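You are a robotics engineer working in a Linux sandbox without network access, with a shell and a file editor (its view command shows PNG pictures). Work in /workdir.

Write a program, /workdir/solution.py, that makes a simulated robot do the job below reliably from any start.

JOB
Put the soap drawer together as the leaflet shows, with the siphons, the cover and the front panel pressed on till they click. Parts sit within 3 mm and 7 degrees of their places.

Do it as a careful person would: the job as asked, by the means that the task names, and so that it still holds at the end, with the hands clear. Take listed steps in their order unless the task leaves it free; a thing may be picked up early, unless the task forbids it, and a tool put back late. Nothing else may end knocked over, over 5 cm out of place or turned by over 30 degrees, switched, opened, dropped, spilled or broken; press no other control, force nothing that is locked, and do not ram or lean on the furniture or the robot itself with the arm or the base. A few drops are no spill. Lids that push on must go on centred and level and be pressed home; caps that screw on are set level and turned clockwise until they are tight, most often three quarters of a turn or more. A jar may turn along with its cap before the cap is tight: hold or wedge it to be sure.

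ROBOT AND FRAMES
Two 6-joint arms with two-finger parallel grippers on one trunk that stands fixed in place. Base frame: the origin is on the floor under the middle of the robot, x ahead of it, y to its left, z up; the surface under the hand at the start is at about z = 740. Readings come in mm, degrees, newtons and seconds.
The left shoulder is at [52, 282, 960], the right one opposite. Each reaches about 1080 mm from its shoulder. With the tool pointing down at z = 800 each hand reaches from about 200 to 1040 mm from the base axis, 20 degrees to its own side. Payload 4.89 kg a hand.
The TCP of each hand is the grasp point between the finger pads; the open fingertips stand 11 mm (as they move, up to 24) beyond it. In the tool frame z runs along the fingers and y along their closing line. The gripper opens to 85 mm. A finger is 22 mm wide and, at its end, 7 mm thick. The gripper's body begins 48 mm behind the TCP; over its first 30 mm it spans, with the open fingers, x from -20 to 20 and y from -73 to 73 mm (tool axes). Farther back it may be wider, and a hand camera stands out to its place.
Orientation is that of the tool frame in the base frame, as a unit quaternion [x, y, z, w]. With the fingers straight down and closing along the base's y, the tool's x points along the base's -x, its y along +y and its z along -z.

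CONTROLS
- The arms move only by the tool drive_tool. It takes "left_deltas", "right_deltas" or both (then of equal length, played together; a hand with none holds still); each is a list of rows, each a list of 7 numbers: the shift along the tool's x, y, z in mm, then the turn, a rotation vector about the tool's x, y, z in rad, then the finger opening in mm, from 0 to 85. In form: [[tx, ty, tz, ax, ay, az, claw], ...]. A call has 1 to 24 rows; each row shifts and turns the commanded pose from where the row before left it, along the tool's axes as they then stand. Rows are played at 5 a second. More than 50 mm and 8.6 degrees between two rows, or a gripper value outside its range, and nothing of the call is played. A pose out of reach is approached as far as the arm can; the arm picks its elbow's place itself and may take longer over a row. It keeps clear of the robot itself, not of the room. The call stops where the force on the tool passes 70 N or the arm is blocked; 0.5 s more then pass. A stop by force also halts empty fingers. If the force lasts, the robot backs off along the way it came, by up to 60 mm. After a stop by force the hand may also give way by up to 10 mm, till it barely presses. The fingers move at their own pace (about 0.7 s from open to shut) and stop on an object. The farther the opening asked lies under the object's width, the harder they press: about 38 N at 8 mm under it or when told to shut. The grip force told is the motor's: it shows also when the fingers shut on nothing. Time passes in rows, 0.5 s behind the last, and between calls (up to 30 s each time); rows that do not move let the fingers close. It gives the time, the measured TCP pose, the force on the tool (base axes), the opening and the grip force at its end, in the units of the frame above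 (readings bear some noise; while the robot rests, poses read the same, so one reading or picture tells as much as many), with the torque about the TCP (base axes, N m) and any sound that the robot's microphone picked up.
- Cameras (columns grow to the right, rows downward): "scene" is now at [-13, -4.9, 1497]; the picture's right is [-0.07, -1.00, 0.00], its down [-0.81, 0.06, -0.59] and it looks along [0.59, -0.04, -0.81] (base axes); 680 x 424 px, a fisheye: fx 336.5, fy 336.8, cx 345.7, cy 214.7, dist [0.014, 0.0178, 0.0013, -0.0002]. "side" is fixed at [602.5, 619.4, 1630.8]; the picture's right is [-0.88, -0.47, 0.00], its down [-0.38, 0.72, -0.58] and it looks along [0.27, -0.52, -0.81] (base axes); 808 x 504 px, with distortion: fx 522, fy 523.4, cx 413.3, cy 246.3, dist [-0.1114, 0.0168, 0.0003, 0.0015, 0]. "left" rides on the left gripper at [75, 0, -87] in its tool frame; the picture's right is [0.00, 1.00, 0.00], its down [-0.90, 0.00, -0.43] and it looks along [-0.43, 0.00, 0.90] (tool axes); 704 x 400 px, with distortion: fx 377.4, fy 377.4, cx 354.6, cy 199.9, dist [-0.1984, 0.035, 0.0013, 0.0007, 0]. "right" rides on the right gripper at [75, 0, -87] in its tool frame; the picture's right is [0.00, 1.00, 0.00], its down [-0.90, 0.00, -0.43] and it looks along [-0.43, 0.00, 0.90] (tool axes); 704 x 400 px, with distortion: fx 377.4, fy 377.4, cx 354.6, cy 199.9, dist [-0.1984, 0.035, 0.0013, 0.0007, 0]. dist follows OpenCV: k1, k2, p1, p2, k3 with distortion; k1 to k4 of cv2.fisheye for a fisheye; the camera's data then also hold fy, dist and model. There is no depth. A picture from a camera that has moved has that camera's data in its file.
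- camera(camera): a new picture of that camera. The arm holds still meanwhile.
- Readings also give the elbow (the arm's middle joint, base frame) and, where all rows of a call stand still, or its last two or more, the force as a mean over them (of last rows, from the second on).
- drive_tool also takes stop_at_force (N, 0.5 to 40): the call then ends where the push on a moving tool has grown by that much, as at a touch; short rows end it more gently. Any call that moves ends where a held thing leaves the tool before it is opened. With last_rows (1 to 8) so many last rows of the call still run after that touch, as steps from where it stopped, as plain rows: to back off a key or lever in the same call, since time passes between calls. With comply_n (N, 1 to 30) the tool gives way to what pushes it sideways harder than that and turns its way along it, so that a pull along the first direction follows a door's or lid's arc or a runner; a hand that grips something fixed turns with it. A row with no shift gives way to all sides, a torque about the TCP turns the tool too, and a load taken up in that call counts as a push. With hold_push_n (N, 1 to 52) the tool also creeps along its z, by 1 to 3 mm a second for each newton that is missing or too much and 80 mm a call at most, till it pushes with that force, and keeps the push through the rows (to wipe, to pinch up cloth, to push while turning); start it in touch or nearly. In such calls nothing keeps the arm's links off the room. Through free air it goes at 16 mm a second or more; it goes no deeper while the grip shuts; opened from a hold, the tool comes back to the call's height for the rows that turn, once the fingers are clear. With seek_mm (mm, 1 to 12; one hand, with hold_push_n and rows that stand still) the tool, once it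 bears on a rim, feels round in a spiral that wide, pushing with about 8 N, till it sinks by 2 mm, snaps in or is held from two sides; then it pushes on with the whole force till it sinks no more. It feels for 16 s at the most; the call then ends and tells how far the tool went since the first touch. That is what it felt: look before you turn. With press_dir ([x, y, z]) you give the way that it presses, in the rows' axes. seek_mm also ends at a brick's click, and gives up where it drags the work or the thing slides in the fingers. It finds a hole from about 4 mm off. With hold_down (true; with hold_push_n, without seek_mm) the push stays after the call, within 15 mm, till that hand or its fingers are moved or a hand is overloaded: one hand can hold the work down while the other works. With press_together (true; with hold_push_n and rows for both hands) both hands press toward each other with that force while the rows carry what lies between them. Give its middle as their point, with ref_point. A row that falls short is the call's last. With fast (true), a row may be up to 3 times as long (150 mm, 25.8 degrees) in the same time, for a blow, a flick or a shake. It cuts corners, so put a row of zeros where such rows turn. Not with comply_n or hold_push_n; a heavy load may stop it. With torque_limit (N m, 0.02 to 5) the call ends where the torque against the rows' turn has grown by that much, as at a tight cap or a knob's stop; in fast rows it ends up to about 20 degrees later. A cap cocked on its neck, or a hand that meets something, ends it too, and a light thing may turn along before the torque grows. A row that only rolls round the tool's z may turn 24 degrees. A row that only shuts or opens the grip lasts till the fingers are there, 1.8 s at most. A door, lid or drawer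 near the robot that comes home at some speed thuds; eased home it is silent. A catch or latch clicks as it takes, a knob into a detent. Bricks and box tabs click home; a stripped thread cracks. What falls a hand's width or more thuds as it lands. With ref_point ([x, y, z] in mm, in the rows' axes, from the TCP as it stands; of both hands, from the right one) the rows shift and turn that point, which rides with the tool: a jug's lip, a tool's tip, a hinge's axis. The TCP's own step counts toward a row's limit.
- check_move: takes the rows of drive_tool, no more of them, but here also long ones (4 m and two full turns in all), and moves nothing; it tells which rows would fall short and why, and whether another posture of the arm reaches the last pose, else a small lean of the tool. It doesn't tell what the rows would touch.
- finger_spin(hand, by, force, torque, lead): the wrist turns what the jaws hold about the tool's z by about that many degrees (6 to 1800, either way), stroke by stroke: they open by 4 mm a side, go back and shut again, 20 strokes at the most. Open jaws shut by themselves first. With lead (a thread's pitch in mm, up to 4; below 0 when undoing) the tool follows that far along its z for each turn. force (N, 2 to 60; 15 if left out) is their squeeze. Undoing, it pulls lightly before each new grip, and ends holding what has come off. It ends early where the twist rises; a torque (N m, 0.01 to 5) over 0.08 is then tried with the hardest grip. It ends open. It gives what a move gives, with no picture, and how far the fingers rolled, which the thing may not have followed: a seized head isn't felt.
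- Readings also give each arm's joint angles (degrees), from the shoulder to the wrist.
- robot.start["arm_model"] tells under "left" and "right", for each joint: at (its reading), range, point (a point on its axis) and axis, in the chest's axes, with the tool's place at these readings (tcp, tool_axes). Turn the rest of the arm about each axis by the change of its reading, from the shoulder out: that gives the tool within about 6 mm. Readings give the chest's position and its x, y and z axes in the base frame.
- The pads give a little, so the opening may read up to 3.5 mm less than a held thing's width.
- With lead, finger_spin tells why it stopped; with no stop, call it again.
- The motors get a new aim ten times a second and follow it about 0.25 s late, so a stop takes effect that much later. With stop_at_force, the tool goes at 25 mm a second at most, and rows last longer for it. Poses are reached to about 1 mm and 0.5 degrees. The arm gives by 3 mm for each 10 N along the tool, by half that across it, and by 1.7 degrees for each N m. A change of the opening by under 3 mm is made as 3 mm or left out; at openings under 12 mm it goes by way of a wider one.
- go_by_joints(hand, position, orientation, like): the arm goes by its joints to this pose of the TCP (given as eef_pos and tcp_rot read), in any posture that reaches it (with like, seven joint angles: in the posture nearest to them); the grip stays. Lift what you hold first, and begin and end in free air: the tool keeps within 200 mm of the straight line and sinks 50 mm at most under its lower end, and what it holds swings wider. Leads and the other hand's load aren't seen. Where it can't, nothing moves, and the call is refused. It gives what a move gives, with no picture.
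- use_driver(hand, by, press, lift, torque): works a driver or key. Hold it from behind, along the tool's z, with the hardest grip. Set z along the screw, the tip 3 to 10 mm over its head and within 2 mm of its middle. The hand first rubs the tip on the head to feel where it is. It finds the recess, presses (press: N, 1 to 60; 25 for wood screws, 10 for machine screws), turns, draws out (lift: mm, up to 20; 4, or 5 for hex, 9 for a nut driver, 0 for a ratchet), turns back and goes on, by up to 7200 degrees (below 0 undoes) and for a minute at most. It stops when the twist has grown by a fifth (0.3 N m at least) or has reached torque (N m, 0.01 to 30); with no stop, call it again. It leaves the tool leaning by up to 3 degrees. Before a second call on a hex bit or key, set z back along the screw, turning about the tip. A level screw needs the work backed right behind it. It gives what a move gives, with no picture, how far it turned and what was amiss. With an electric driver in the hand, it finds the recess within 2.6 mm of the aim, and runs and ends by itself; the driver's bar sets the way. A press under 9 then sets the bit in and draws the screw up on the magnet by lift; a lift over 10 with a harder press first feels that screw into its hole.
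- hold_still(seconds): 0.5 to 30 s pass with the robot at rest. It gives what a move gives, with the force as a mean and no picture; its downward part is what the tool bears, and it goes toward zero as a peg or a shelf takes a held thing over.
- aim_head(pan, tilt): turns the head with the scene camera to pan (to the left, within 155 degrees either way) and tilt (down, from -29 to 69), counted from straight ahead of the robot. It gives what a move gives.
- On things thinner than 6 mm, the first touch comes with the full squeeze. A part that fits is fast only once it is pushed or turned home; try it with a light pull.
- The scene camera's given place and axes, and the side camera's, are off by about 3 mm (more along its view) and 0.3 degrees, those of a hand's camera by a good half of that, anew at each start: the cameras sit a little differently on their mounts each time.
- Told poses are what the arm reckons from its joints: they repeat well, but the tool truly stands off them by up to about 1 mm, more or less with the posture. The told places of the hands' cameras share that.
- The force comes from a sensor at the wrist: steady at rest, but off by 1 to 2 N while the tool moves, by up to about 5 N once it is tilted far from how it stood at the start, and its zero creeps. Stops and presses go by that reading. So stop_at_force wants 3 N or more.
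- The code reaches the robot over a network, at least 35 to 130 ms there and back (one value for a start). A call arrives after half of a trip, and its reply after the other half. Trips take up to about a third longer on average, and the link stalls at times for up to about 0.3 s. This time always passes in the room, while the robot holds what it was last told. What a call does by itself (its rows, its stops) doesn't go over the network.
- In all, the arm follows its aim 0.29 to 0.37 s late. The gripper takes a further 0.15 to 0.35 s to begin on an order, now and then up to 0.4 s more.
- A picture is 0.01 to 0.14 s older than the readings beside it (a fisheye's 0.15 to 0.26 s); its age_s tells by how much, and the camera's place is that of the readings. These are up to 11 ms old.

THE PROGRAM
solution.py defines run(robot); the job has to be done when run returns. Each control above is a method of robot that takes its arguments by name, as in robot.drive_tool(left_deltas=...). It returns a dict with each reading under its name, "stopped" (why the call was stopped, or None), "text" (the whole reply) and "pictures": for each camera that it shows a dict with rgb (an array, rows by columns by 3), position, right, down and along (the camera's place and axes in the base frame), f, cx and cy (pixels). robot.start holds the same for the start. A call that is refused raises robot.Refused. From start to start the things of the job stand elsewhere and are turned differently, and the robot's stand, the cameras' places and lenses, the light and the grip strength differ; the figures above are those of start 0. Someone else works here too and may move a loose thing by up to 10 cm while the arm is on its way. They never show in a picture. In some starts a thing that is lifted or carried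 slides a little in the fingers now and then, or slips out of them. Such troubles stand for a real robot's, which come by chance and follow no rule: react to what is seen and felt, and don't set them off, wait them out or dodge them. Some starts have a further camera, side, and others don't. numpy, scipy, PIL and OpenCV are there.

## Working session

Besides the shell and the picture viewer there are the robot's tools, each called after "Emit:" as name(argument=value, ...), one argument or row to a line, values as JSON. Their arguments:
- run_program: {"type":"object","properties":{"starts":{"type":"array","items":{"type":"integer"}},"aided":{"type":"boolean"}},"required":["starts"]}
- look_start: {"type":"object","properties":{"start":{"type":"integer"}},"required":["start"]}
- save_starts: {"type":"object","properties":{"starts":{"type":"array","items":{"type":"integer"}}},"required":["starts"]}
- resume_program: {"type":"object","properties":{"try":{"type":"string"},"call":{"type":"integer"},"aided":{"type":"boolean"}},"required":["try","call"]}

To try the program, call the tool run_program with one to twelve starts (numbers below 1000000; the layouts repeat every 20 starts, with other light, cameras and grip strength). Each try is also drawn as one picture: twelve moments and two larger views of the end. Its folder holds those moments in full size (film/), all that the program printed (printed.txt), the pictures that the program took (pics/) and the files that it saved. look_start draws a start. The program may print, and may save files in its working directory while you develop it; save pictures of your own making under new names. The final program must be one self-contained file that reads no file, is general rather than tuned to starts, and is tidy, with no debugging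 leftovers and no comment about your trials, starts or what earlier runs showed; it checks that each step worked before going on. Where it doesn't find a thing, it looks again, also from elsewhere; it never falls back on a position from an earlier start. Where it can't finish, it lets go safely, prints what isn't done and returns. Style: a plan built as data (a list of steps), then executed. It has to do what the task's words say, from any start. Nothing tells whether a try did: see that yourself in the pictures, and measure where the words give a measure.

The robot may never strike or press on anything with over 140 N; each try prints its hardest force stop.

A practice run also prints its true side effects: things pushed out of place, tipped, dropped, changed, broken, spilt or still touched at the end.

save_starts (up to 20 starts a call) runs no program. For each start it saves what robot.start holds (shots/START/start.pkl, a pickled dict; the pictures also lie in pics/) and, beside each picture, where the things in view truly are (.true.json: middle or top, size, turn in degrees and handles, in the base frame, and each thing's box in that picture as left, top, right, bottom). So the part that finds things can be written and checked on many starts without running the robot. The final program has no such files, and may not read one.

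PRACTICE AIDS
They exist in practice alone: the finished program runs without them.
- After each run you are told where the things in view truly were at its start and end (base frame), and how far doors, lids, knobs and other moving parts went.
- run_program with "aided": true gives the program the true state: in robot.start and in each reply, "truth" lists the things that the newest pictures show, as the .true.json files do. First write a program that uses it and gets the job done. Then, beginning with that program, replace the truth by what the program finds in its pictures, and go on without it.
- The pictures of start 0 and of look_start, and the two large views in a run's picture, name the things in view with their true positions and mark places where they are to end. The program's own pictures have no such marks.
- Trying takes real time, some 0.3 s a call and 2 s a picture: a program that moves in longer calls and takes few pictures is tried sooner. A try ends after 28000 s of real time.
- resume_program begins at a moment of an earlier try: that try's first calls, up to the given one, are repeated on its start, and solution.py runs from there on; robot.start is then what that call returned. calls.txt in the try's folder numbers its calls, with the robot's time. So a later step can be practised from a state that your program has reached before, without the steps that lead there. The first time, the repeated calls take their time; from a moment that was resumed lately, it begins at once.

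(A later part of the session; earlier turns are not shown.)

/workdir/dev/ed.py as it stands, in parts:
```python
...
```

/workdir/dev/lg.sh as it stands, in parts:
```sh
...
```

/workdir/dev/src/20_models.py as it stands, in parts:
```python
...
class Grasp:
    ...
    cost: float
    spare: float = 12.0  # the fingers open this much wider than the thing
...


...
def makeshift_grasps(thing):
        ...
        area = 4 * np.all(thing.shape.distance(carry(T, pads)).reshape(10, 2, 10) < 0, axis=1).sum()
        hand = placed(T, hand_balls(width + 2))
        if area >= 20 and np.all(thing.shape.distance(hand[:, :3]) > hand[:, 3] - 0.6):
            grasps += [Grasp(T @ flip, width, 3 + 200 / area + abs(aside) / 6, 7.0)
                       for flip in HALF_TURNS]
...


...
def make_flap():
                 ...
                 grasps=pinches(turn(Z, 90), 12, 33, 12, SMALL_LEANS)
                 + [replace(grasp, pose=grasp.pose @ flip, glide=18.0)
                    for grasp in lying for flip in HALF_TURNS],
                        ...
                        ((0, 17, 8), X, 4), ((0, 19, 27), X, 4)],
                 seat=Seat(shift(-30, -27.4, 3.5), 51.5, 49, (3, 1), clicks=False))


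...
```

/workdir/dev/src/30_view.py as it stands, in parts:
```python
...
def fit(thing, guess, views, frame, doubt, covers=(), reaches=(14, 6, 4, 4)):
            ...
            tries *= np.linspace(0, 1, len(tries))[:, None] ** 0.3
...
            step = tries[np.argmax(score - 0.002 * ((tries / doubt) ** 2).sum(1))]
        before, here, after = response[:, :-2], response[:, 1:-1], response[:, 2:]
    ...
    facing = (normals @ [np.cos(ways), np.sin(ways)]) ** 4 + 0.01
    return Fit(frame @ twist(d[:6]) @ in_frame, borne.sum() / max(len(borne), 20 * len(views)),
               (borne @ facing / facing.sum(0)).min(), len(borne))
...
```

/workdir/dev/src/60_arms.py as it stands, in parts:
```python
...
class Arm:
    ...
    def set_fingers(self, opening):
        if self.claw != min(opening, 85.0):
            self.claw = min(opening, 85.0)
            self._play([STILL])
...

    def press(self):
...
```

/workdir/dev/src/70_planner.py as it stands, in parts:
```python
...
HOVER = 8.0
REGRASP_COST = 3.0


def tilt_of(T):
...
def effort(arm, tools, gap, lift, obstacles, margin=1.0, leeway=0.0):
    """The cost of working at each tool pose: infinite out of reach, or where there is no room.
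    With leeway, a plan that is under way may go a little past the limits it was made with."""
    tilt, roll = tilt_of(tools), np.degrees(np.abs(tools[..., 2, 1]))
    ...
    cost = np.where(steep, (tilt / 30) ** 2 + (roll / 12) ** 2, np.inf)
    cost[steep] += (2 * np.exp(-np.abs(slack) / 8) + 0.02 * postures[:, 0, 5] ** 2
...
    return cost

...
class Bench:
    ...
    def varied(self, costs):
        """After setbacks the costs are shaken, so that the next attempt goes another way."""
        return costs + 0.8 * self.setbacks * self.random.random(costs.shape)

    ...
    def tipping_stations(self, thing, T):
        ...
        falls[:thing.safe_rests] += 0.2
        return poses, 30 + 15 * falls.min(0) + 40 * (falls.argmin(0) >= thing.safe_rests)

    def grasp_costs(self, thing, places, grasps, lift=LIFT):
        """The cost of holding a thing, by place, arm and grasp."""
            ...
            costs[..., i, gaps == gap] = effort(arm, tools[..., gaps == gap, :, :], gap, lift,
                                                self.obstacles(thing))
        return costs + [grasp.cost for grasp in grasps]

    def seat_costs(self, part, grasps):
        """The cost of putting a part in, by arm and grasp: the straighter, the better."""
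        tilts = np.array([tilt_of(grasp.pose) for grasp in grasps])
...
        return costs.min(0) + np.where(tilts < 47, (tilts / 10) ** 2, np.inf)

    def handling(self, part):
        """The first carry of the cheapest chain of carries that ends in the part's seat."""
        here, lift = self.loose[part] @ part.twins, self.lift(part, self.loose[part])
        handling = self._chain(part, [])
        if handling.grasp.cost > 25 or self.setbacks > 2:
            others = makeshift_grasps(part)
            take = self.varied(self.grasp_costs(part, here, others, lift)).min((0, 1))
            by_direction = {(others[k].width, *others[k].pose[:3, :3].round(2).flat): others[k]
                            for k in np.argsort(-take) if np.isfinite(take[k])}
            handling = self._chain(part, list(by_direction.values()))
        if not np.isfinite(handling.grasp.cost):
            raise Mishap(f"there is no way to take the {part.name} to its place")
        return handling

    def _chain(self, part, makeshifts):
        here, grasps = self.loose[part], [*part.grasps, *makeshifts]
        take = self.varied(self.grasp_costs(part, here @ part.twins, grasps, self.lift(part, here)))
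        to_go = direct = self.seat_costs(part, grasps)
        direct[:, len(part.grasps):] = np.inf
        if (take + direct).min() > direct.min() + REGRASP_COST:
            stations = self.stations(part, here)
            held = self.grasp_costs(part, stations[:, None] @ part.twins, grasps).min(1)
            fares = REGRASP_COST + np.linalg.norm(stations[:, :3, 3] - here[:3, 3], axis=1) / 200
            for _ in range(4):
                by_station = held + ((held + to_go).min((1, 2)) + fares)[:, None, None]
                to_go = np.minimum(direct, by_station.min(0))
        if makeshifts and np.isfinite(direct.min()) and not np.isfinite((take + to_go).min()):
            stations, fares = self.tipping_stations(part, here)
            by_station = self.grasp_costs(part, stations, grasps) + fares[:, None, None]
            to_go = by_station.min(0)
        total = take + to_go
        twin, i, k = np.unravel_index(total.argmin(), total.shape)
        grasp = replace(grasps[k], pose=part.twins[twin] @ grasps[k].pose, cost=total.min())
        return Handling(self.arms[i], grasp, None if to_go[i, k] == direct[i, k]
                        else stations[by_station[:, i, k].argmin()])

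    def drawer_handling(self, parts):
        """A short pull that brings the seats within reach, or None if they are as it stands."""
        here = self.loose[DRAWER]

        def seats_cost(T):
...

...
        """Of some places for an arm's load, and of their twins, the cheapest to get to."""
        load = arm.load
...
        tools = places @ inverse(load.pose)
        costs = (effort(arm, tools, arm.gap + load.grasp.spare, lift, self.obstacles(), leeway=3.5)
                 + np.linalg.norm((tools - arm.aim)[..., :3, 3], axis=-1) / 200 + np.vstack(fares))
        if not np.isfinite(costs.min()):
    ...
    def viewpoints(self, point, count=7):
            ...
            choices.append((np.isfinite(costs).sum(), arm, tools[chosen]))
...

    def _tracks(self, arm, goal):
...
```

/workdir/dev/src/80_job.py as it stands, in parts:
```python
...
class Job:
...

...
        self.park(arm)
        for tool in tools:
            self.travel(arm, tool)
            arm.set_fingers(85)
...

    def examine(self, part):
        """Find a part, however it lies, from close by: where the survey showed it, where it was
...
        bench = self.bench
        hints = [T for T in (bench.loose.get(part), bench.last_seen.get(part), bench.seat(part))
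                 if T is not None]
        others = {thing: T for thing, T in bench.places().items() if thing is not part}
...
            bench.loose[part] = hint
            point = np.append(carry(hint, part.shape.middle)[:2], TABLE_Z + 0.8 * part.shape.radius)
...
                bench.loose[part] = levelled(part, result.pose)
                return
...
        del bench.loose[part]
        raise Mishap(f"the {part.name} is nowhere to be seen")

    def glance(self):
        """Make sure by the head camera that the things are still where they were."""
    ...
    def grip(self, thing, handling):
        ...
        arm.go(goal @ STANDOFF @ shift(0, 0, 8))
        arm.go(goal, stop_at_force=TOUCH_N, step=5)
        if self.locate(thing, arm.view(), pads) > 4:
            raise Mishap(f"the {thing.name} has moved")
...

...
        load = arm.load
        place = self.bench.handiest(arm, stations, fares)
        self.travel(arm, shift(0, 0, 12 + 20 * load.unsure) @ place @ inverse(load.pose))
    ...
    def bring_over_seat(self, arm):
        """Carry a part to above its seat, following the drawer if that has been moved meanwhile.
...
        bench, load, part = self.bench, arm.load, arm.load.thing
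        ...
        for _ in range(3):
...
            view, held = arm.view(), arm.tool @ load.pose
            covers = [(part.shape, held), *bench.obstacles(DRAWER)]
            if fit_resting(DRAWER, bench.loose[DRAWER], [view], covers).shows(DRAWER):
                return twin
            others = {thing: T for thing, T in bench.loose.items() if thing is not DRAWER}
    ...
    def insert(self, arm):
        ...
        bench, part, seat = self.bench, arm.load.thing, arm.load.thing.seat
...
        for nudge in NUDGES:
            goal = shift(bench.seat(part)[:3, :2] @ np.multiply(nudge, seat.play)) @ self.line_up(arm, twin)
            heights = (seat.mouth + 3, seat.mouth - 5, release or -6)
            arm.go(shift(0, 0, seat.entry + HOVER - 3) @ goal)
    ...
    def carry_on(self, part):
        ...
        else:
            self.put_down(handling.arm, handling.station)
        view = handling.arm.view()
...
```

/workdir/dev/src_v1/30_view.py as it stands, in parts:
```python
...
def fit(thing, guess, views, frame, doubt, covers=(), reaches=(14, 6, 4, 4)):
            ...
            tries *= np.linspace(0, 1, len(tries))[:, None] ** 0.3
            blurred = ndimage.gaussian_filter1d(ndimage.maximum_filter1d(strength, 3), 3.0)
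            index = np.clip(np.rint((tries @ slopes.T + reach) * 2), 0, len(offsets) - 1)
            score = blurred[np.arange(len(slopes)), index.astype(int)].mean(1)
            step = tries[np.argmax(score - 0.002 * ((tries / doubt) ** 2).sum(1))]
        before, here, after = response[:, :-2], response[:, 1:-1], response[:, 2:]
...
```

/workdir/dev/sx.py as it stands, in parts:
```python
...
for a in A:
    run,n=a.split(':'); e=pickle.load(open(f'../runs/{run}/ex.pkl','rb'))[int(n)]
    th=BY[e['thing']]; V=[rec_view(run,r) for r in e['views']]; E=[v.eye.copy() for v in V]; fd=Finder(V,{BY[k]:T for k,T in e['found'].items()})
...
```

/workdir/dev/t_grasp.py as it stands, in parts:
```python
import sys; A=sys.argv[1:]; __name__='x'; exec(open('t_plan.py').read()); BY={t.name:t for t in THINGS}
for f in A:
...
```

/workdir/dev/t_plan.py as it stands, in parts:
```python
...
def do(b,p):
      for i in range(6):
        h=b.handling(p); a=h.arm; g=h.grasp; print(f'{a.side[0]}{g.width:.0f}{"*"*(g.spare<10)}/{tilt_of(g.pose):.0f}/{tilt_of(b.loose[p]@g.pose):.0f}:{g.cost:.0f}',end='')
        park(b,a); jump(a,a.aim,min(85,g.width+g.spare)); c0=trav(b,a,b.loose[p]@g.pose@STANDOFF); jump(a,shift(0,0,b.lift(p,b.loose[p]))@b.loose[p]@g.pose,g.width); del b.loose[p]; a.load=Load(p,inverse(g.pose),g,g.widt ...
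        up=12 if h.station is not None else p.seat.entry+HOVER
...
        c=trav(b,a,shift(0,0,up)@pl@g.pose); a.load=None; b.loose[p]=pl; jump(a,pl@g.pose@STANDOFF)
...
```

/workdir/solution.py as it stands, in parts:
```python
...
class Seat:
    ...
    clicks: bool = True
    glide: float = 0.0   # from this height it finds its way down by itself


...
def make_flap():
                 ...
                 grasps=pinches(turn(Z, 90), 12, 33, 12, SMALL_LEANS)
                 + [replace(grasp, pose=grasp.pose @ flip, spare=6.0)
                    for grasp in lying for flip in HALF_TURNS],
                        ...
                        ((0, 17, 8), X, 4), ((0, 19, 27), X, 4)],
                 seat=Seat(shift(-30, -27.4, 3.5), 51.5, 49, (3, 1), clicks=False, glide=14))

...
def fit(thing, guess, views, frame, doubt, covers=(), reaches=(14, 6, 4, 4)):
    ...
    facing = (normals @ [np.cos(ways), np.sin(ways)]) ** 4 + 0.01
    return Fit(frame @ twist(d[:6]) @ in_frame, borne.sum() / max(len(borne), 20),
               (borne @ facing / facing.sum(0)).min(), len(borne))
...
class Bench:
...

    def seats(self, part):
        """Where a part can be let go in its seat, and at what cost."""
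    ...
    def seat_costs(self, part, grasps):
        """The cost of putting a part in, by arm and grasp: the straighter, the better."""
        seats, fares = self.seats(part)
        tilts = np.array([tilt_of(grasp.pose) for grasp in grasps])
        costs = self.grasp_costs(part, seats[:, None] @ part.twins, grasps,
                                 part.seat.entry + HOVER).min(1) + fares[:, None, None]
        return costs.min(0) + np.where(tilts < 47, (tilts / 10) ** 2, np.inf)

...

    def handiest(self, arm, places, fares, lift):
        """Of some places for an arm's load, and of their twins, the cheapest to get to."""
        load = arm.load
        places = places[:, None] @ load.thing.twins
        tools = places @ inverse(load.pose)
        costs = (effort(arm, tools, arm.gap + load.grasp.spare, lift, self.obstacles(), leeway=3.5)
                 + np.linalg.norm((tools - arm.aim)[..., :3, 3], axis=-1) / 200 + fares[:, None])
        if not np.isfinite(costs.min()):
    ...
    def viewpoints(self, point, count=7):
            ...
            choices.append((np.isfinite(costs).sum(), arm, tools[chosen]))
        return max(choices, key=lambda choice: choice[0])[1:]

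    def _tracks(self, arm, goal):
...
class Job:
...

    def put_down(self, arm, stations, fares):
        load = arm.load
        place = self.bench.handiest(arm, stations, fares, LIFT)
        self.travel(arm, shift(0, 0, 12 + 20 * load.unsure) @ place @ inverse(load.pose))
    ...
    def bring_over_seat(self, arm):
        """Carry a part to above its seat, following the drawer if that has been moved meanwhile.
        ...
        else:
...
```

View /workdir/v/a.jpg

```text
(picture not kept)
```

```bash
cd /workdir/dev; export OMP_NUM_THREADS=1 OPENBLAS_NUM_THREADS=1; python3 - <<'E'
from ed import sub
# fit: fewer points in the random search, and hidden things get no support
sub('30','''            blurred = ndimage.gaussian_filter1d(ndimage.maximum_filter1d(strength, 3), 3.0)
            index = np.clip(np.rint((tries @ slopes.T + reach) * 2), 0, len(offsets) - 1)
            score = blurred[np.arange(len(slopes)), index.astype(int)].mean(1)
''','''            some = slice(None, None, len(slopes) // 800 + 1)
            blurred = ndimage.gaussian_filter1d(ndimage.maximum_filter1d(strength[some], 3), 3.0)
            index = np.clip(np.rint((tries @ slopes[some].T + reach) * 2), 0, len(offsets) - 1)
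            score = blurred[np.arange(len(blurred)), index.astype(int)].mean(1)
''')
sub('30','borne.sum() / max(len(borne), 20),','borne.sum() / max(len(borne), 20 * len(views)),')
# release height belongs to the grasp
sub('20','''    spare: float = 12.0  # the fingers open this much wider than the thing
''','''    spare: float = 12.0  # the fingers open this much wider than the thing
    glide: float = 0.0   # they find no room at the seat, and let go this far above it
''')
sub('20','''    glide: float = 0.0   # from this height it finds its way down by itself
''','')
sub('20','spare=6.0)','glide=18.0)')
sub('20',', clicks=False, glide=14)',', clicks=False)')
s=open('src/70_planner.py').read()
i=s.index('    def seats(self'); j=s.index('    def grasp_costs'); s=s[:i]+s[j:]
open('src/70_planner.py','w').write(s)
sub('70','''        seats, fares = self.seats(part)
        tilts = np.array([tilt_of(grasp.pose) for grasp in grasps])
        costs = self.grasp_costs(part, seats[:, None] @ part.twins, grasps,
                                 part.seat.entry + HOVER).min(1) + fares[:, None, None]
''','''        tilts = np.array([tilt_of(grasp.pose) for grasp in grasps])
        raised = [replace(grasp, pose=shift(0, 0, grasp.glide) @ grasp.pose) for grasp in grasps]
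        costs = self.grasp_costs(part, self.seat(part) @ part.twins, raised, part.seat.entry + HOVER)
''')
sub('70','def handiest(self, arm, places, fares, lift):','def handiest(self, arm, places, fares=(0,), lift=LIFT):')
sub('70','''        places = places[:, None] @ load.thing.twins
''','''        places = places.reshape(-1, 1, 4, 4) @ load.thing.twins
''')
sub('70','/ 200 + fares[:, None])','/ 200 + np.vstack(fares))')
sub('80','''        Gives the pose, seen from the seat, in which the part is to be let go."""''','''        Gives the symmetry by which the part is turned there."""''')
sub('80','''            place = bench.handiest(arm, *bench.seats(part), height)
            self.travel(arm, shift(0, 0, height) @ place @ inverse(load.pose))
''','''            release = shift(0, 0, load.grasp.glide) @ bench.seat(part)
            twin = inverse(release) @ bench.handiest(arm, release, lift=height)
            self.travel(arm, shift(0, 0, height) @ bench.seat(part) @ twin @ inverse(load.pose))
''')
sub('80','return inverse(bench.seat(part)) @ place','return twin')
sub('80','''        within = self.bring_over_seat(arm)
        twin, release = pose(within[:3, :3], 0), within[2, 3]
''','''        twin, release = self.bring_over_seat(arm), arm.load.grasp.glide
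''')
sub('80','release if release > 1 else -6)','release or -6)')
sub('80','def put_down(self, arm, stations, fares):','def put_down(self, arm, stations, fares=(0,)):')
sub('80','handiest(arm, stations, fares, LIFT)','handiest(arm, stations, fares)')
sub('80','handling.station[None], np.zeros(1))','handling.station)')
sub('t_plan.py','pl=b.handiest(a,*(b.seats(p) if h.station is None else (h.station[None],np.zeros(1))),max(up,LIFT))','pl=b.handiest(a,shift(0,0,g.glide)@b.seat(p) if h.station is None else h.station,lift=max(up,LIFT))')
# jammed fingers
sub('60','''            self.claw = min(opening, 85.0)
            self._play([STILL])
''','''            self.claw = min(opening, 85.0)
            self._play([STILL])
        if self.gap < self.claw - 1.5:
            self._play([STILL] * 4)
        if self.gap < self.claw - 1.5:  # their backs have met something, and would drag it along
            self.claw = max(self.gap - 1.5, 0.0)
            self._play([STILL] * 4)
''')
s=open('src/80_job.py').read()
i=s.index('    def examine'); j=s.index('    def glance')
s=s[:i]+'''    def views_round(self, point):
        arm, tools = self.bench.viewpoints(point)
        self.park(arm)
        for tool in tools:
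            self.travel(arm, tool)
            arm.set_fingers(85)
            yield arm.view()

    def examine(self, part):
        """Find a part, however it lies, from close by: where the survey showed it, where it was
        last, in the drawer, or where one of these looks gave a glimpse of it."""
        bench = self.bench
        hints = [T for T in (bench.loose.get(part), bench.last_seen.get(part), bench.seat(part))
                 if T is not None]
        others = {thing: T for thing, T in bench.places().items() if thing is not part}
        for look, hint in zip(range(4), hints):
            bench.loose[part] = hint
            point = np.append(carry(hint, part.shape.middle)[:2], TABLE_Z + 0.8 * part.shape.radius)
            result = Finder(list(self.views_round(point)), others).find_tumbled(part, point, hints)
            if result.shows(part) and result.merit > 0.6:
                bench.loose[part] = levelled(part, result.pose)
                return
            if result.merit > 0.4 and np.linalg.norm(carry(result.pose, part.shape.middle) - point) > 50:
                hints.insert(look + 1, result.pose)
        del bench.loose[part]
        raise Mishap(f"the {part.name} is nowhere to be seen")

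'''+s[j:]
open('src/80_job.py','w').write(s)
sub('70','''        return max(choices, key=lambda choice: choice[0])[1:]
''','''        _, arm, tools = max(choices, key=lambda choice: choice[0])
        if len(tools) < 2:
            raise Mishap("no hand gets near enough for a close look")
        return arm, tools
''')
E
python3 sx.py 019_start55:1 | cut -c1-60; bash lg.sh 019_start51 61 65 125;  bash lg.sh 019_start51 336 339 125; bash lg.sh 019_start59 74 79 125; bash lg.sh 019_start59 124 132 125
```

```text
019_start55:1 0.81/0.76 [ 700.8 -317.3  788.8] tilt 154 [ 0.
270 MB
 #61 t168.3 r rows2 [719.4, 28.2, 807.3] F [-0.6, -0.6, 0.5] gap 31.7 off 0.6 
 bare drawer 0.17
 fit#63 flap u0.98/0.97 d [-0. 2.1 2.5 0.4 0.1 0.2] at [725.6 11.8 747.1]
 #64 t169.7 r rows2 [721.3, 25.1, 801.3] F [-0.6, -0.3, 0.2] gap 31.7 off 0.3 
 #65 t172.2 r rows10 (saf 6.0) [728.3, 5.0, 773.3] F [-0.6, -0.5, 0.4] gap 31.7 off 7.2 stopped in row 10 (right hand)
MISHAP#65 the right hand stopped in row 10 (right hand)
 fit#337 cover u0.81/0.79 d [-1.5 1.5 1.3 -0. 0. 0.1] at [ 932.2 -250. 752.8]
 #338 t759.3 r rows2 [906.2, -229.8, 797.8] F [-0.7, 0.0, 0.1] gap 64.3 off 0.3 
 #339 t762.0 r rows10 (saf 6.0) [928.5, -246.4, 771.3] F [-0.5, 0.1, 0.2] gap 64.3 off 3.4 stopped in row 10 (right hand)
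MISHAP#339 the right hand stopped in row 10 (right hand)
 fit#74 flap u0.57/0.49 d [-0.5 -0. -2.5 -0.4 -0.1 3.9] at [ 559.5 -140. 751.7]
HANDLING flap ('right', 24, 6.0, 'lean 39', 'cost 39.4', False)
 #75 t190.8 l rows24 [498.6, 399.5, 1110.9] F [-0.5, 0.9, -0.1] gap 58.0 off 1.2 
 #76 t192.7 r rows2 [499.8, -399.7, 1109.6] F [0.4, -1.0, 0.4] gap 29.9 off 0.3 
 #77 t197.8 r rows22 [539.0, -213.0, 797.4] F [1.2, -1.8, -0.6] gap 29.9 off 0.3 
 fit#79 flap u0.29/0.15 d [-0.4 -3.9 -0.9 -0.1 -0.1 -4.9] at [ 558.6 -143.9 753.3]
MISHAP#79 the flap is not where it was
 fit#124 flap u0.89/0.86 d [ 0.1 -0.2 -3.4 -0.1 1.7 0.3] at [820.7 121.5 841.2]
 fit#124 flap u0.77/0.72 d [ 0.2 -0.2 -1.1 -0.1 5.2 0.2] at [820.6 122.7 839.4]
 fit#124 drawer u0.87/0.80 d [-1.3 -0.5 -1. -0.1 -0. -0. ] at [788.6 151.4 766.5]
 #125 t304.7 r rows3 [821.4, 102.9, 859.7] F [1.3, -1.6, -0.2] gap 23.9 off 0.5 
 fit#126 flap u0.91/0.89 d [ 0.2 0. 0.5 -0. 3.3 -0.3] at [819.5 121.6 828.5]
 fit#126 flap u0.77/0.72 d [ 0.2 -0. 1.9 -0.1 3.4 0. ] at [819.5 121.6 827.1]
 fit#126 drawer u0.89/0.79 d [-0.2 -0.1 -0.8 -0.1 0.1 0. ] at [788.4 151.3 766.7]
 line_up goal [820.6 103.3 800.6] tool [821.4 102.9 859.7] aim [821.1 102.7 859.3]
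 #127 t306.0 r rows2 [820.2, 103.4, 858.0] F [0.2, -1.9, -0.1] gap 23.9 off 0.6 
 #128 t309.1 r rows22 (saf 6.0) [820.8, 103.3, 844.4] F [1.5, -1.5, 0.4] gap 23.9 off 29.1 stopped in row 12 (right hand)
 #129 t310.4 r rows3 [820.6, 103.1, 860.2] F [0.9, -1.9, -0.8] gap 23.9 off 0.2 
 fit#130 flap u0.91/0.88 d [-0. -0. 0.7 -0. -0.2 0.3] at [818.9 119.8 827.2]
 fit#130 flap u0.92/0.90 d [ 0. 0. 1.1 -0. 0.2 0. ] at [818.9 120.1 826.9]
 fit#130 drawer u0.91/0.84 d [ 0.3 0.1 -0.7 0.2 -0.2 0. ] at [788.6 151.4 766.8]
 line_up goal [820.9 103.2 801.3] tool [820.6 103.1 860.2] aim [820.7 103.2 860.2]
 #131 t311.7 r rows2 [819.6, 103.3, 858.1] F [1.0, -1.8, -0.1] gap 23.9 off 0.3 
 #132 t314.8 r rows22 (saf 6.0) [819.9, 103.1, 844.5] F [1.7, -1.5, 0.7] gap 23.9 off 28.5 stopped in row 12 (right hand)
```

```bash
cd /workdir/dev; export OMP_NUM_THREADS=1 OPENBLAS_NUM_THREADS=1; bash lg.sh 019_start59 114 122 125 | grep "fit.*flap"; bash lg.sh 019_start59 133 152 105 | grep -E "saf|let_go|HAND|fit#14[7-9] flap" | head -9; grep "TUMBLED.*cover" ../runs/019_start51/log.txt | head -2; python3 sf.py 019_start59:121:flap 019_start59:130:flap 019_start59:147:flap 019_start51:63 019_start51:337 019_start59:74 2>&1 | tail -1
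```

```text
 fit#114 flap u0.74/0.73 d [ 0.1 -1.6 0.7 -2.6 -0.2 -0.2] at [ 561.2 -142.6 745.3]
 fit#117 flap u0.99/0.98 d [ 0. 0.7 -0.1 -1.3 -0. -0.4] at [ 561.1 -139.4 744.5]
 fit#120 flap u0.78/0.67 d [ 0.1 0. -0.3 0. 1.8 0. ] at [ 561. -138.8 756.1]
 fit#120 flap u0.76/0.68 d [ 3.2 0.1 -0.9 0.2 1.8 0.2] at [ 561.1 -141.9 756.8]
 #136 t320.7 r rows22 (saf 6.0) [821.5, 103.4, 844.6] F [1.0, -2.2, 0.9] gap 23.9 off 28.5 stopped in row
 #140 t327.9 r rows22 (saf 6.0) [820.9, 106.5, 824.8] F [1.4, -2.4, -0.6] gap 23.9 off 11.8 stopped in ro
 #146 t337.5 r rows22 (saf 6.0) [820.2, 100.6, 810.6] F [1.0, -1.6, -0.3] gap 23.9 off 0.8 
 let_go flap in drawer [-32.3 -26.8 12.3 -0.1 -0.1 179.9]
 fit#149 flap u0.65/0.59 d [-1.6 -2.3 -0.3 2.3 1.3 -3.2] at [817.1 117.5 768.1]
HANDLING flap ('left', 12, 12.0, 'lean 0', 'cost 1.6', False)
  TUMBLED#331 cover u0.73/0.68 [ 933.6 -251.5  754.8] tilt 180 err 3 true [934.0, -251.0, 752.0] 180
  TUMBLED#369 cover u0.72/0.65 [ 933.5 -252.   754.9] tilt 179 err 3 true [934.0, -251.0, 752.0] 180
IndexError: list index out of range
```

View /workdir/v/a.jpg

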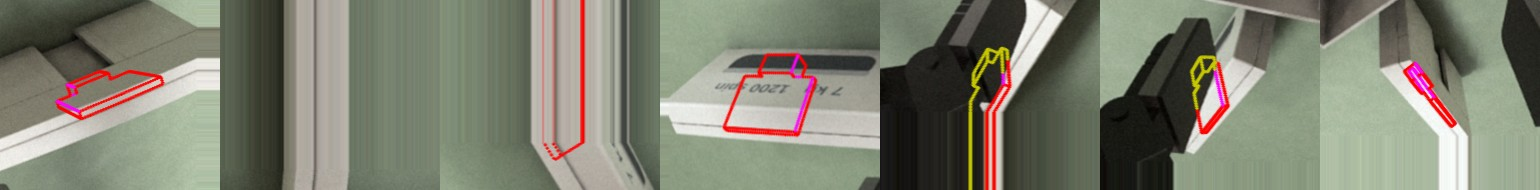

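```bash
cd /workdir/dev; export OMP_NUM_THREADS=1 OPENBLAS_NUM_THREADS=1; python3 sf.py 019_start59:120:flap 019_start59:130:flap 019_start59:149:flap 019_start51:63 019_start51:337 019_start59:74 2>&1 | tail -1; bash lg.sh 019_start51 373 376 125 | tail -4
```

```text
 fit#374 cover u0.82/0.80 d [-1.1 1.9 1.5 -0. 0. 0.1] at [ 932.3 -250.1 753. ]
 #375 t852.9 r rows2 [906.3, -230.0, 797.9] F [-0.4, -0.3, 0.4] gap 64.3 off 0.4 
 #376 t855.5 r rows10 (saf 6.0) [927.6, -246.5, 771.4] F [-0.5, 0.0, 0.1] gap 64.3 off 4.1 stopped in row 10 (right hand)
MISHAP#376 the right hand stopped in row 10 (right hand)
```

View /workdir/v/a.jpg

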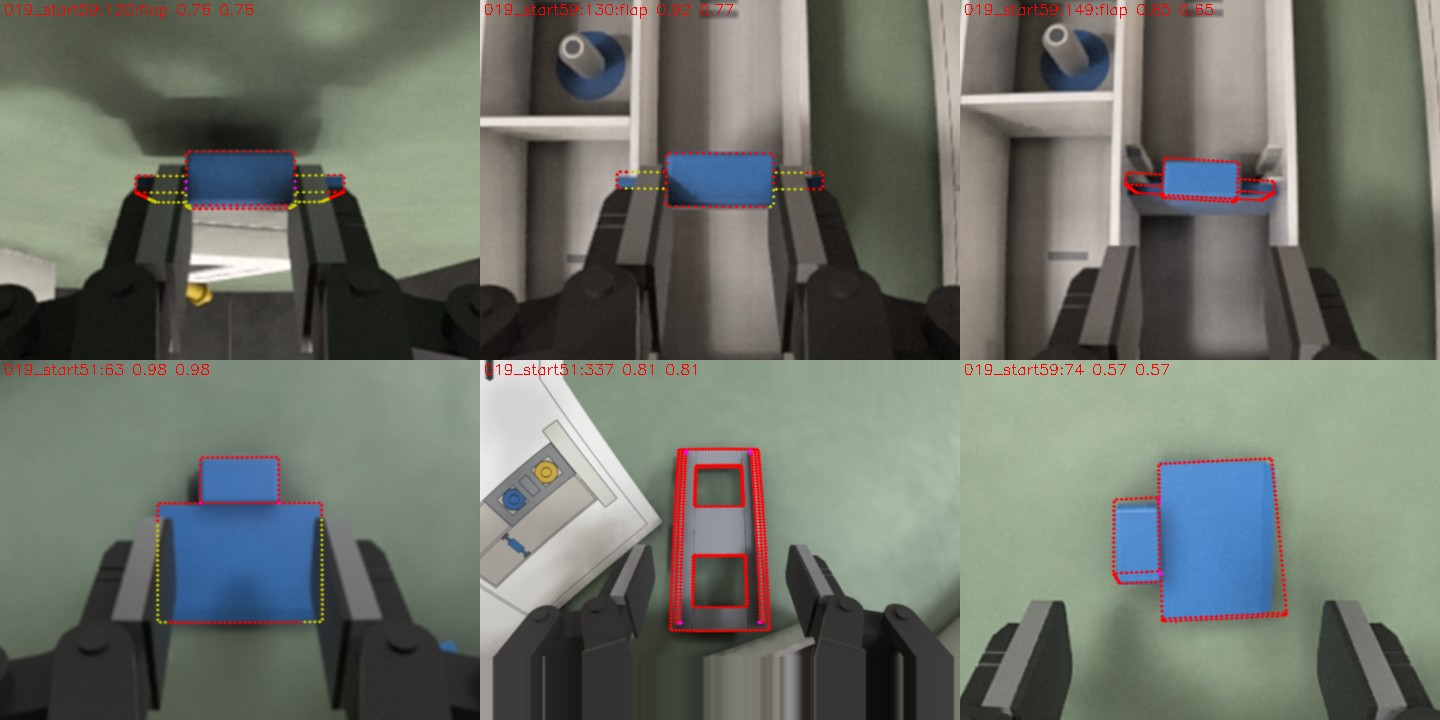

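```bash
cd /workdir/dev; export OMP_NUM_THREADS=1 OPENBLAS_NUM_THREADS=1; cat > t_swing.py <<'E'
import sys,os; sys.argv,runs=sys.argv[:1],sys.argv[1:]
__name__='x'; exec(open('sf.py').read())
n=0
for run in runs:
    run=run.rstrip('/').split('/')[-1]
    if not os.path.exists(f'../runs/{run}/fits.pkl'): continue
    for r in pickle.load(open(f'../runs/{run}/fits.pkl','rb')):
        if r['reaches']!=(20,10,4,4): continue
        n+=1; d=untwist(inverse(r['frame'])@r['pose']@inverse(r['guess'])@r['frame'])
        if abs(d[4])<1.5: continue
        v,a=redo(run,r); D=list(r['doubt']); D[4]=0.1; _,b=redo(run,{**r,'doubt':D},v)
        print(f"{run[-3:]}#{r['tag'][0]} {r['thing'][:3]} {d[4]:.1f}/{r['doubt'][4]:.1f} {b.support:.2f}>{a.support:.2f}",end=' | ')
print(n)
E
python3 t_swing.py ../runs/01[789]*
```

```text
100#47 blu 2.4/2.7 0.88>0.92 | 100#92 blu 1.9/2.7 0.97>0.96 | 101#47 blu 1.8/2.7 0.93>0.93 | 102#67 fla 2.6/3.1 0.69>0.70 | 102#84 fla -4.9/2.3 0.60>0.77 | 102#109 blu 3.4/2.9 1.00>1.00 | 103#49 blu -3.9/2.8 0.55>0.78 | 104#47 blu 1.5/2.6 0.93>0.93 | 107#71 yel 1.6/2.6 1.00>1.00 | 110#47 blu 2.2/2.7 0.99>1.00 | t51#107 fla -4.1/2.3 0.61>0.68 | t51#132 blu 5.0/2.9 0.85>0.84 | t53#84 fla -5.3/2.4 0.55>0.75 | t53#109 blu -1.5/2.7 0.95>0.95 | t53#190 blu 2.7/2.7 0.87>0.89 | t54#67 fla 6.5/3.0 0.29>0.38 | t54#107 fla -4.7/2.3 0.43>0.79 | t54#164 blu 1.6/2.7 0.90>0.89 | t54#328 fro 2.4/2.2 0.32>0.76 | t54#331 fro -1.6/0.7 0.93>0.95 | t55#111 fla 2.2/0.6 0.59>0.66 | t55#127 fla -3.5/2.4 0.69>0.75 | t55#152 blu 1.6/2.5 0.96>0.97 | t57#161 fla 2.3/0.8 0.69>0.93 | t57#163 fla 3.3/0.9 0.72>0.96 | t58#112 fla 4.0/2.7 0.58>0.84 | t59#120 fla 1.8/2.6 0.71>0.75 | t59#124 fla 1.7/1.0 0.64>0.86 | t59#126 fla 3.3/1.1 0.67>0.84 | t59#203 yel 2.7/2.8 0.95>0.95 | t60#65 fla 1.5/0.5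 0.68>0.65 | t60#82 fla -2.3/2.4 0.78>0.77 | t60#149 blu 2.0/2.9 0.95>0.95 | 347
```

```bash
cd /workdir/dev; export OMP_NUM_THREADS=1 OPENBLAS_NUM_THREADS=1; cat > t_flap.py <<'E'
import sys,os; sys.argv=sys.argv[:1]
__name__='x'; exec(open('sf.py').read())
sets=[]
for run,n in (('017_start102',0),('019_start54',0),('019_start57',0),('019_start57',1),('019_start57',2),('019_start58',1),('019_start59',0),('019_start59',1),('019_start60',0),('019_start53',0)):
    e=pickle.load(open(f'../runs/{run}/ex.pkl','rb'))[n]; V=[rec_view(run,r) for r in e['views']]
    for v in V: v.classes=None
    T=e['hints'][0]
    for _ in range(2): q=fit(FLAP,T,V,shift(carry(T,FLAP.shape.middle)),(3,3,3,5,5,5)); T=q.pose
    print('%.2f'%q.support,end=' ')
    if q.support>.6: sets.append((V,T))
def model(p):
    t,w,h,a,b,z0,z1=p; return replace(FLAP,shape=Shape([(-t,t,-w,w,0,h),(-a,a,-b,b,z0,z1)],step=1.5))
def score(p):
    th=model(p); s=[]
    for V,T in sets:
        fr=shift(carry(T,th.shape.middle)); q=fit(th,T,V,fr,(2,2,2,2,2,2),reaches=(4,4))
        r=np.vstack([edge_profiles(th,q.pose,fr,v,(),np.arange(-4,4.1,.5))[0] for v in V]); r=r/(r+.6); s.append(r.mean(0).max())
    return np.mean(s)
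p=np.array([2,25,36.2,5.8,11.7,36.2,49.8]); print('\n',score(p))
for k,st in enumerate((.25,.3,.5,.25,.3,1,.4)):
    print(k,p[k],st,[round(score(p+np.eye(7)[k]*st*j),3) for j in (-3,-2,-1,1,2)],flush=True)
E
python3 t_flap.py | sed 's/np.float64//g'; for r in ../runs/017_start102 ../runs/019_start{51,52,53,54,55,57,58,60}; do awk '/HANDLING flap.*lean (39|46)/{f=1;n=0} f&&/line_up/{n++} f&&/fit.*flap/&&!(k++%2){} f&&/let_go/{print n, $0; f=0}' $r/log.txt | sed 's/  */ /g'; done
```

```text
0.82 0.82 0.69 0.66 0.86 0.85 0.13 0.86 0.81 0.87 
 0.6563772082902087
0 2.0 0.25 [(0.657), (0.657), (0.657), (0.655), (0.651)]
1 25.0 0.3 [(0.637), (0.646), (0.654), (0.656), (0.653)]
2 36.2 0.5 [(0.63), (0.638), (0.648), (0.651), (0.644)]
3 5.8 0.25 [(0.655), (0.657), (0.657), (0.655), (0.654)]
4 11.7 0.3 [(0.653), (0.656), (0.658), (0.654), (0.65)]
5 36.2 1 [(0.63), (0.633), (0.64), (0.642), (0.629)]
6 49.8 0.4 [(0.649), (0.654), (0.657), (0.654), (0.651)]
1 let_go flap in drawer [-30.2 -27.3 17.5 0. -0.3 -0.2]
1 let_go flap in drawer [-30.4 -26.9 24.7 0. 0.3 -0.1]
2 let_go flap in drawer [ -30.1 -27.3 17.2 0.3 -0.6 -179.8]
1 let_go flap in drawer [-30. -27.1 13.7 -0.1 -0.1 -0. ]
1 let_go flap in drawer [-30.3 -27.7 12.9 0. 0.1 180. ]
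1 let_go flap in drawer [ -30.1 -27.1 13.4 -0.2 -0.1 -179.8]
1 let_go flap in drawer [ -31.1 -27.3 13.9 0. 0.1 -179.8]
1 let_go flap in drawer [ -29.8 -27.1 8.3 -0.3 -0. -180. ]
1 let_go flap in drawer [-30.5 -26.7 13.1 0. -0. 0. ]
```

```bash
cd /workdir/dev; export OMP_NUM_THREADS=1 OPENBLAS_NUM_THREADS=1; cat > /tmp/q.py <<'E'
import sys,os; sys.argv=sys.argv[:1]
__name__='x'; exec(open('sf.py').read())
for run,n0 in (('017_start102',84),('019_start51',107),('019_start53',84),('019_start54',107),('019_start55',127),('019_start57',155),('019_start58',112),('019_start59',120),('019_start60',82)):
    R=[r for r in pickle.load(open(f'../runs/{run}/fits.pkl','rb')) if r['reaches']==(20,10,4,4) and n0<=r['tag'][0]<n0+11]
    V=[rec_view(run,r) for r in R]; print(run[-3:],end=' ')
    for mode in (0,1,2):
        cam=[pose(v.axes.T,v.eye) for v in V]; L0=L=inverse(cam[0])@R[0]['guess']
        for r,v,c in zip(R,V,cam):
            D=list(r['doubt']); g=abs(unit(carry(inverse(r['frame']),v.eye))[0])
            if mode: D[0]+=3*g**12
            if mode==2: D[4]=0.05
            q=fit(FLAP,c@L,[v],r['frame'],D,reaches=r['reaches']); L=inverse(c)@q.pose
            print('%.0f:%.0f'%(untwist(inverse(L0)@L)[4],100*q.support),end=' ')
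        print('x%.1f |'%(inverse(L0)@L)[0,3],end=' ')
    print()
E
python3 /tmp/q.py
```

```text
102 -5:77 -4:86 -4:86 x-0.7 | -5:77 -4:86 -4:87 x-0.4 | -0:60 -0:75 -0:76 x-0.6 | 
t51 4:68 5:84 5:83 x-0.2 | 4:68 4:87 5:83 x-0.5 | 0:61 0:74 0:77 x0.4 | 
t53 5:75 5:84 5:86 x-1.3 | 5:75 5:84 4:86 x-2.2 | 0:54 0:83 0:80 x-4.3 | 
t54 5:79 3:86 3:85 x1.0 | 5:79 3:86 3:85 x0.5 | 0:43 0:89 0:89 x-0.4 | 
t55 3:75 3:93 2:94 x1.0 | 3:75 3:93 3:94 x0.7 | 0:68 0:92 0:91 x0.0 | 
t57 -1:68 -7:96 -7:98 x4.0 | -2:80 -1:79 -7:96 x3.5 | -0:72 -0:67 -0:56 x-1.2 | 
t58 -3:84 -6:90 -6:93 x2.8 | -5:91 -6:90 -6:93 x2.8 | 0:82 0:76 -0:70 x-0.2 | 
t59 1:75 3:87 4:84 7:76 x-5.1 | 1:79 7:88 7:89 7:86 x-5.8 | 0:75 0:62 0:59 0:70 x-0.7 | 
t60 2:77 2:87 2:88 x0.5 | 2:77 3:83 4:85 x-2.0 | 0:78 0:88 0:89 x0.2 | 
```

```bash
cd /workdir/dev; export OMP_NUM_THREADS=1 OPENBLAS_NUM_THREADS=1; cat > /tmp/q.py <<'E'
import sys; __name__='x'; exec(open('t_plan.py').read()); BY={t.name:t for t in THINGS}
for f in ('/tmp/tum_019_start56_1.pkl','/tmp/tum_019_start59_2.pkl'):
    n,T,W=pickle.load(open(f,'rb')); p=BY[n]; D=W['drawer']; L=inverse(D)@T
    print('knob',carry(L,[0,0,46]).round(1),'foot',L[:3,3].round(1))
    G=makeshift_grasps(p); tools=((T@p.twins)[:,None]@np.array([g.pose for g in G])).reshape(-1,4,4); w=np.tile([g.width for g in G],24); c=np.tile([g.cost for g in G],24)
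    roll=np.degrees(np.abs(tools[:,2,1])); ok=(tilt_of(tools)<62)&(roll<50)
    for wd in set(w):
      for sp in (7,4):
        k=np.flatnonzero(ok&(w==wd)); r=in_batches(lambda t:clearance(placed(t,hand_balls(wd+sp)),[(DRAWER.shape,D)]),tools[k]); j=k[r.argmax()] if len(k) else 0
        if len(k) and r.max()>-3: print(' w',wd,'spare',sp,'room %.1f'%r.max(),'tilt %.0f roll %.0f cost %.1f'%(tilt_of(tools[j]),roll[j],c[j]),'| roll<32: %.1f'%r[roll[k]<32].max(initial=-99))
E
python3 /tmp/q.py
```

```text
knob [90.8  8.3 46.3] foot [95.4 35.7  9.6]
 w 14.0 spare 7 room -0.5 tilt 17 roll 17 cost 14.0 | roll<32: -0.5
 w 14.0 spare 4 room 0.6 tilt 11 roll 9 cost 14.0 | roll<32: 0.6
knob [88.2  7.3 43.8] foot [94.9 42.7 15.1]
 w 32.0 spare 4 room -2.3 tilt 24 roll 4 cost 11.1 | roll<32: -2.3
 w 14.0 spare 7 room 0.3 tilt 50 roll 25 cost 10.1 | roll<32: 0.3
 w 14.0 spare 4 room 0.1 tilt 50 roll 25 cost 10.1 | roll<32: 0.1
 w 46.0 spare 4 room -3.0 tilt 43 roll 36 cost 6.1 | roll<32: -99.0
```

```bash
cd /workdir/dev; export OMP_NUM_THREADS=1 OPENBLAS_NUM_THREADS=1; python3 - <<'E'
from ed import sub
sub('70','''    cost[steep] += (2 * np.exp(-np.abs(slack) / 8) + 0.02 * postures[:, 0, 5] ** 2
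                    + np.where(room > margin - leeway, 4 * np.exp(-room / 4), np.inf))
''','''    cramp = 4 * np.exp(-np.abs(room) / 4) + 15 * np.maximum(margin - room, 0)
    cost[steep] += (2 * np.exp(-np.abs(slack) / 8) + 0.02 * postures[:, 0, 5] ** 2
                    + np.where(room > margin - leeway, cramp, np.inf))
''')
sub('70','With leeway, a plan that is under way may go a little past the limits it was made with.','Leeway stretches the limits a little, for when there is no better choice.')
sub('70','costs + 0.8 * self.setbacks * self.random','costs + min(0.5 * self.setbacks ** 2, 15) * self.random')
sub('70','def grasp_costs(self, thing, places, grasps, lift=LIFT):','def grasp_costs(self, thing, places, grasps, lift=LIFT, leeway=0.0):')
sub('70','''                                                self.obstacles(thing))
        return costs + [grasp.cost for grasp in grasps]
''','''                                                self.obstacles(thing), leeway=leeway)
        return costs + [grasp.cost for grasp in grasps]

    def take_costs(self, part, grasps, leeway):
        """The cost of picking a part up, by symmetry, arm and grasp. The fingers need room
        both open and shut."""
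        here, lift = self.loose[part] @ part.twins, self.lift(part, self.loose[part])
        shut = [replace(grasp, spare=2.0) for grasp in grasps]
        return self.varied(np.maximum(self.grasp_costs(part, here, grasps, lift, leeway),
                                      self.grasp_costs(part, here, shut, lift, leeway)))
''')
s=open('src/70_planner.py').read()
i=s.index('    def handling(self'); j=s.index('    def drawer_handling')
s=s[:i]+'''    def handling(self, part):
        """The first carry of the cheapest chain of carries that ends in the part's seat."""
        handling = self._chain(part, part.grasps, self.take_costs(part, part.grasps, 0))
        if handling.grasp.cost > 25 or self.setbacks > 2:
            grasps, usual = [*part.grasps, *makeshift_grasps(part)], len(part.grasps)
            take = self.take_costs(part, grasps, 3.0)
            least = take.min((0, 1))
            by_direction = {(grasps[k].width, *grasps[k].pose[:3, :3].round(2).flat): k
                            for k in np.argsort(-least) if k >= usual and least[k] < least.min() + 20}
            chosen = [*range(usual), *by_direction.values()]
            handling = self._chain(part, [grasps[k] for k in chosen], take[..., chosen])
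        if not np.isfinite(handling.grasp.cost):
            raise Mishap(f"there is no way to take the {part.name} to its place")
        return handling

    def _chain(self, part, grasps, take):
        here = self.loose[part]
        to_go = direct = self.seat_costs(part, grasps)
        direct[:, len(part.grasps):] = np.inf
        if (take + direct).min() > direct.min() + REGRASP_COST:
            stations = self.stations(part, here)
            held = self.grasp_costs(part, stations[:, None] @ part.twins, grasps).min(1)
            fares = REGRASP_COST + np.linalg.norm(stations[:, :3, 3] - here[:3, 3], axis=1) / 200
            for _ in range(4):
                by_station = held + ((held + to_go).min((1, 2)) + fares)[:, None, None]
                to_go = np.minimum(direct, by_station.min(0))
        if (take + to_go).min() > direct.min() + TIPPING_COST:
            tipped, fares = self.tipping_stations(part, here)
            fares += direct.min() + TIPPING_COST
            stations = np.vstack([stations, tipped])
            by_station = np.vstack([by_station,
                                    self.grasp_costs(part, tipped, grasps) + fares[:, None, None]])
            to_go = np.minimum(direct, by_station.min(0))
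        total = take + to_go
        twin, i, k = np.unravel_index(total.argmin(), total.shape)
        grasp = replace(grasps[k], pose=part.twins[twin] @ grasps[k].pose, cost=total.min())
        return Handling(self.arms[i], grasp, None if to_go[i, k] == direct[i, k]
                        else stations[by_station[:, i, k].argmin()])

'''+s[j:]
open('src/70_planner.py','w').write(s)
sub('70','REGRASP_COST = 3.0\n','REGRASP_COST = 3.0\nTIPPING_COST = 40.0\n')
sub('70','return poses, 30 + 15 * falls','return poses, 15 * falls')
sub('20','''        hand = placed(T, hand_balls(width + 2))
        if area >= 20 and np.all(thing.shape.distance(hand[:, :3]) > hand[:, 3] - 0.6):
''','''        hands = np.array([placed(T, hand_balls(width + spare)) for spare in (2, 7)])
        room = (thing.shape.distance(hands[..., :3]) - hands[..., 3]).min(1)
        if area >= 20 and np.all(room > (-0.6, 1.5)):
''')
sub('80','''        arm.go(goal, stop_at_force=TOUCH_N, step=5)
''','''        arm.move(goal, stop_at_force=TOUCH_N, step=5)
        if lengths_along([arm.tool, goal])[-1] > 6:
            raise Mishap(f"the fingers met something on their way to the {thing.name}")
''')
E
sed -i 's/"\*"\*(g.spare<10)/"*"*(g.spare<10)/' t_plan.py
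F=$(ls /tmp/tum_019_start5[69]* /tmp/tum_014* /tmp/tum_015_start21_[02]* /tmp/tum_015_start24_[01]* /tmp/tum_015_start25_0* /tmp/tum_015_start27* /tmp/tum_015_start29_1*)
echo $F | tr ' ' '\n' | awk 'NR%2' | xargs timeout 560 python3 t_grasp.py > /tmp/g1.txt 2>&1 &
echo $F | tr ' ' '\n' | awk 'NR%2==0' | xargs timeout 560 python3 t_grasp.py; wait; cat /tmp/g1.txt
```

```text
yell 22 tilt 75: r14/90/17:16 r14/38/37:9 r14/0/0:2  12s
flap 21 tilt 65: l12/8/58:39  4s
flap 24 tilt 57: r12/0/57:45  6s
flap 25 tilt 58: l24*/75/17:53 l24/39/45:28  6s
yell 27 tilt 16: l14*/30/18:39 r14/0/0:2  23s
yell 29 tilt 120: r18/90/30:17 r14/38/37:9 l14/0/0:2  15s
yell 59 tilt 51: FAIL there is no way to take the yellow siphon to its place 20s
flap 22 tilt 59: l12/8/67:22  3s
cove 22 tilt 168: FAIL there is no way to take the cover to its place 4s
cove 21 tilt 178: r57*/120/60:100(24,2) TIP60  5s
yell 24 tilt 9: l14*/0/9:23 l14/0/0:2  24s
flap 27 tilt 59: l12/8/51:7  1s
cove 27 tilt 134: FAIL there is no way to take the cover to its place 3s
yell 56 tilt 37: r14*/30/17:62 l14/0/0:2  30s
```

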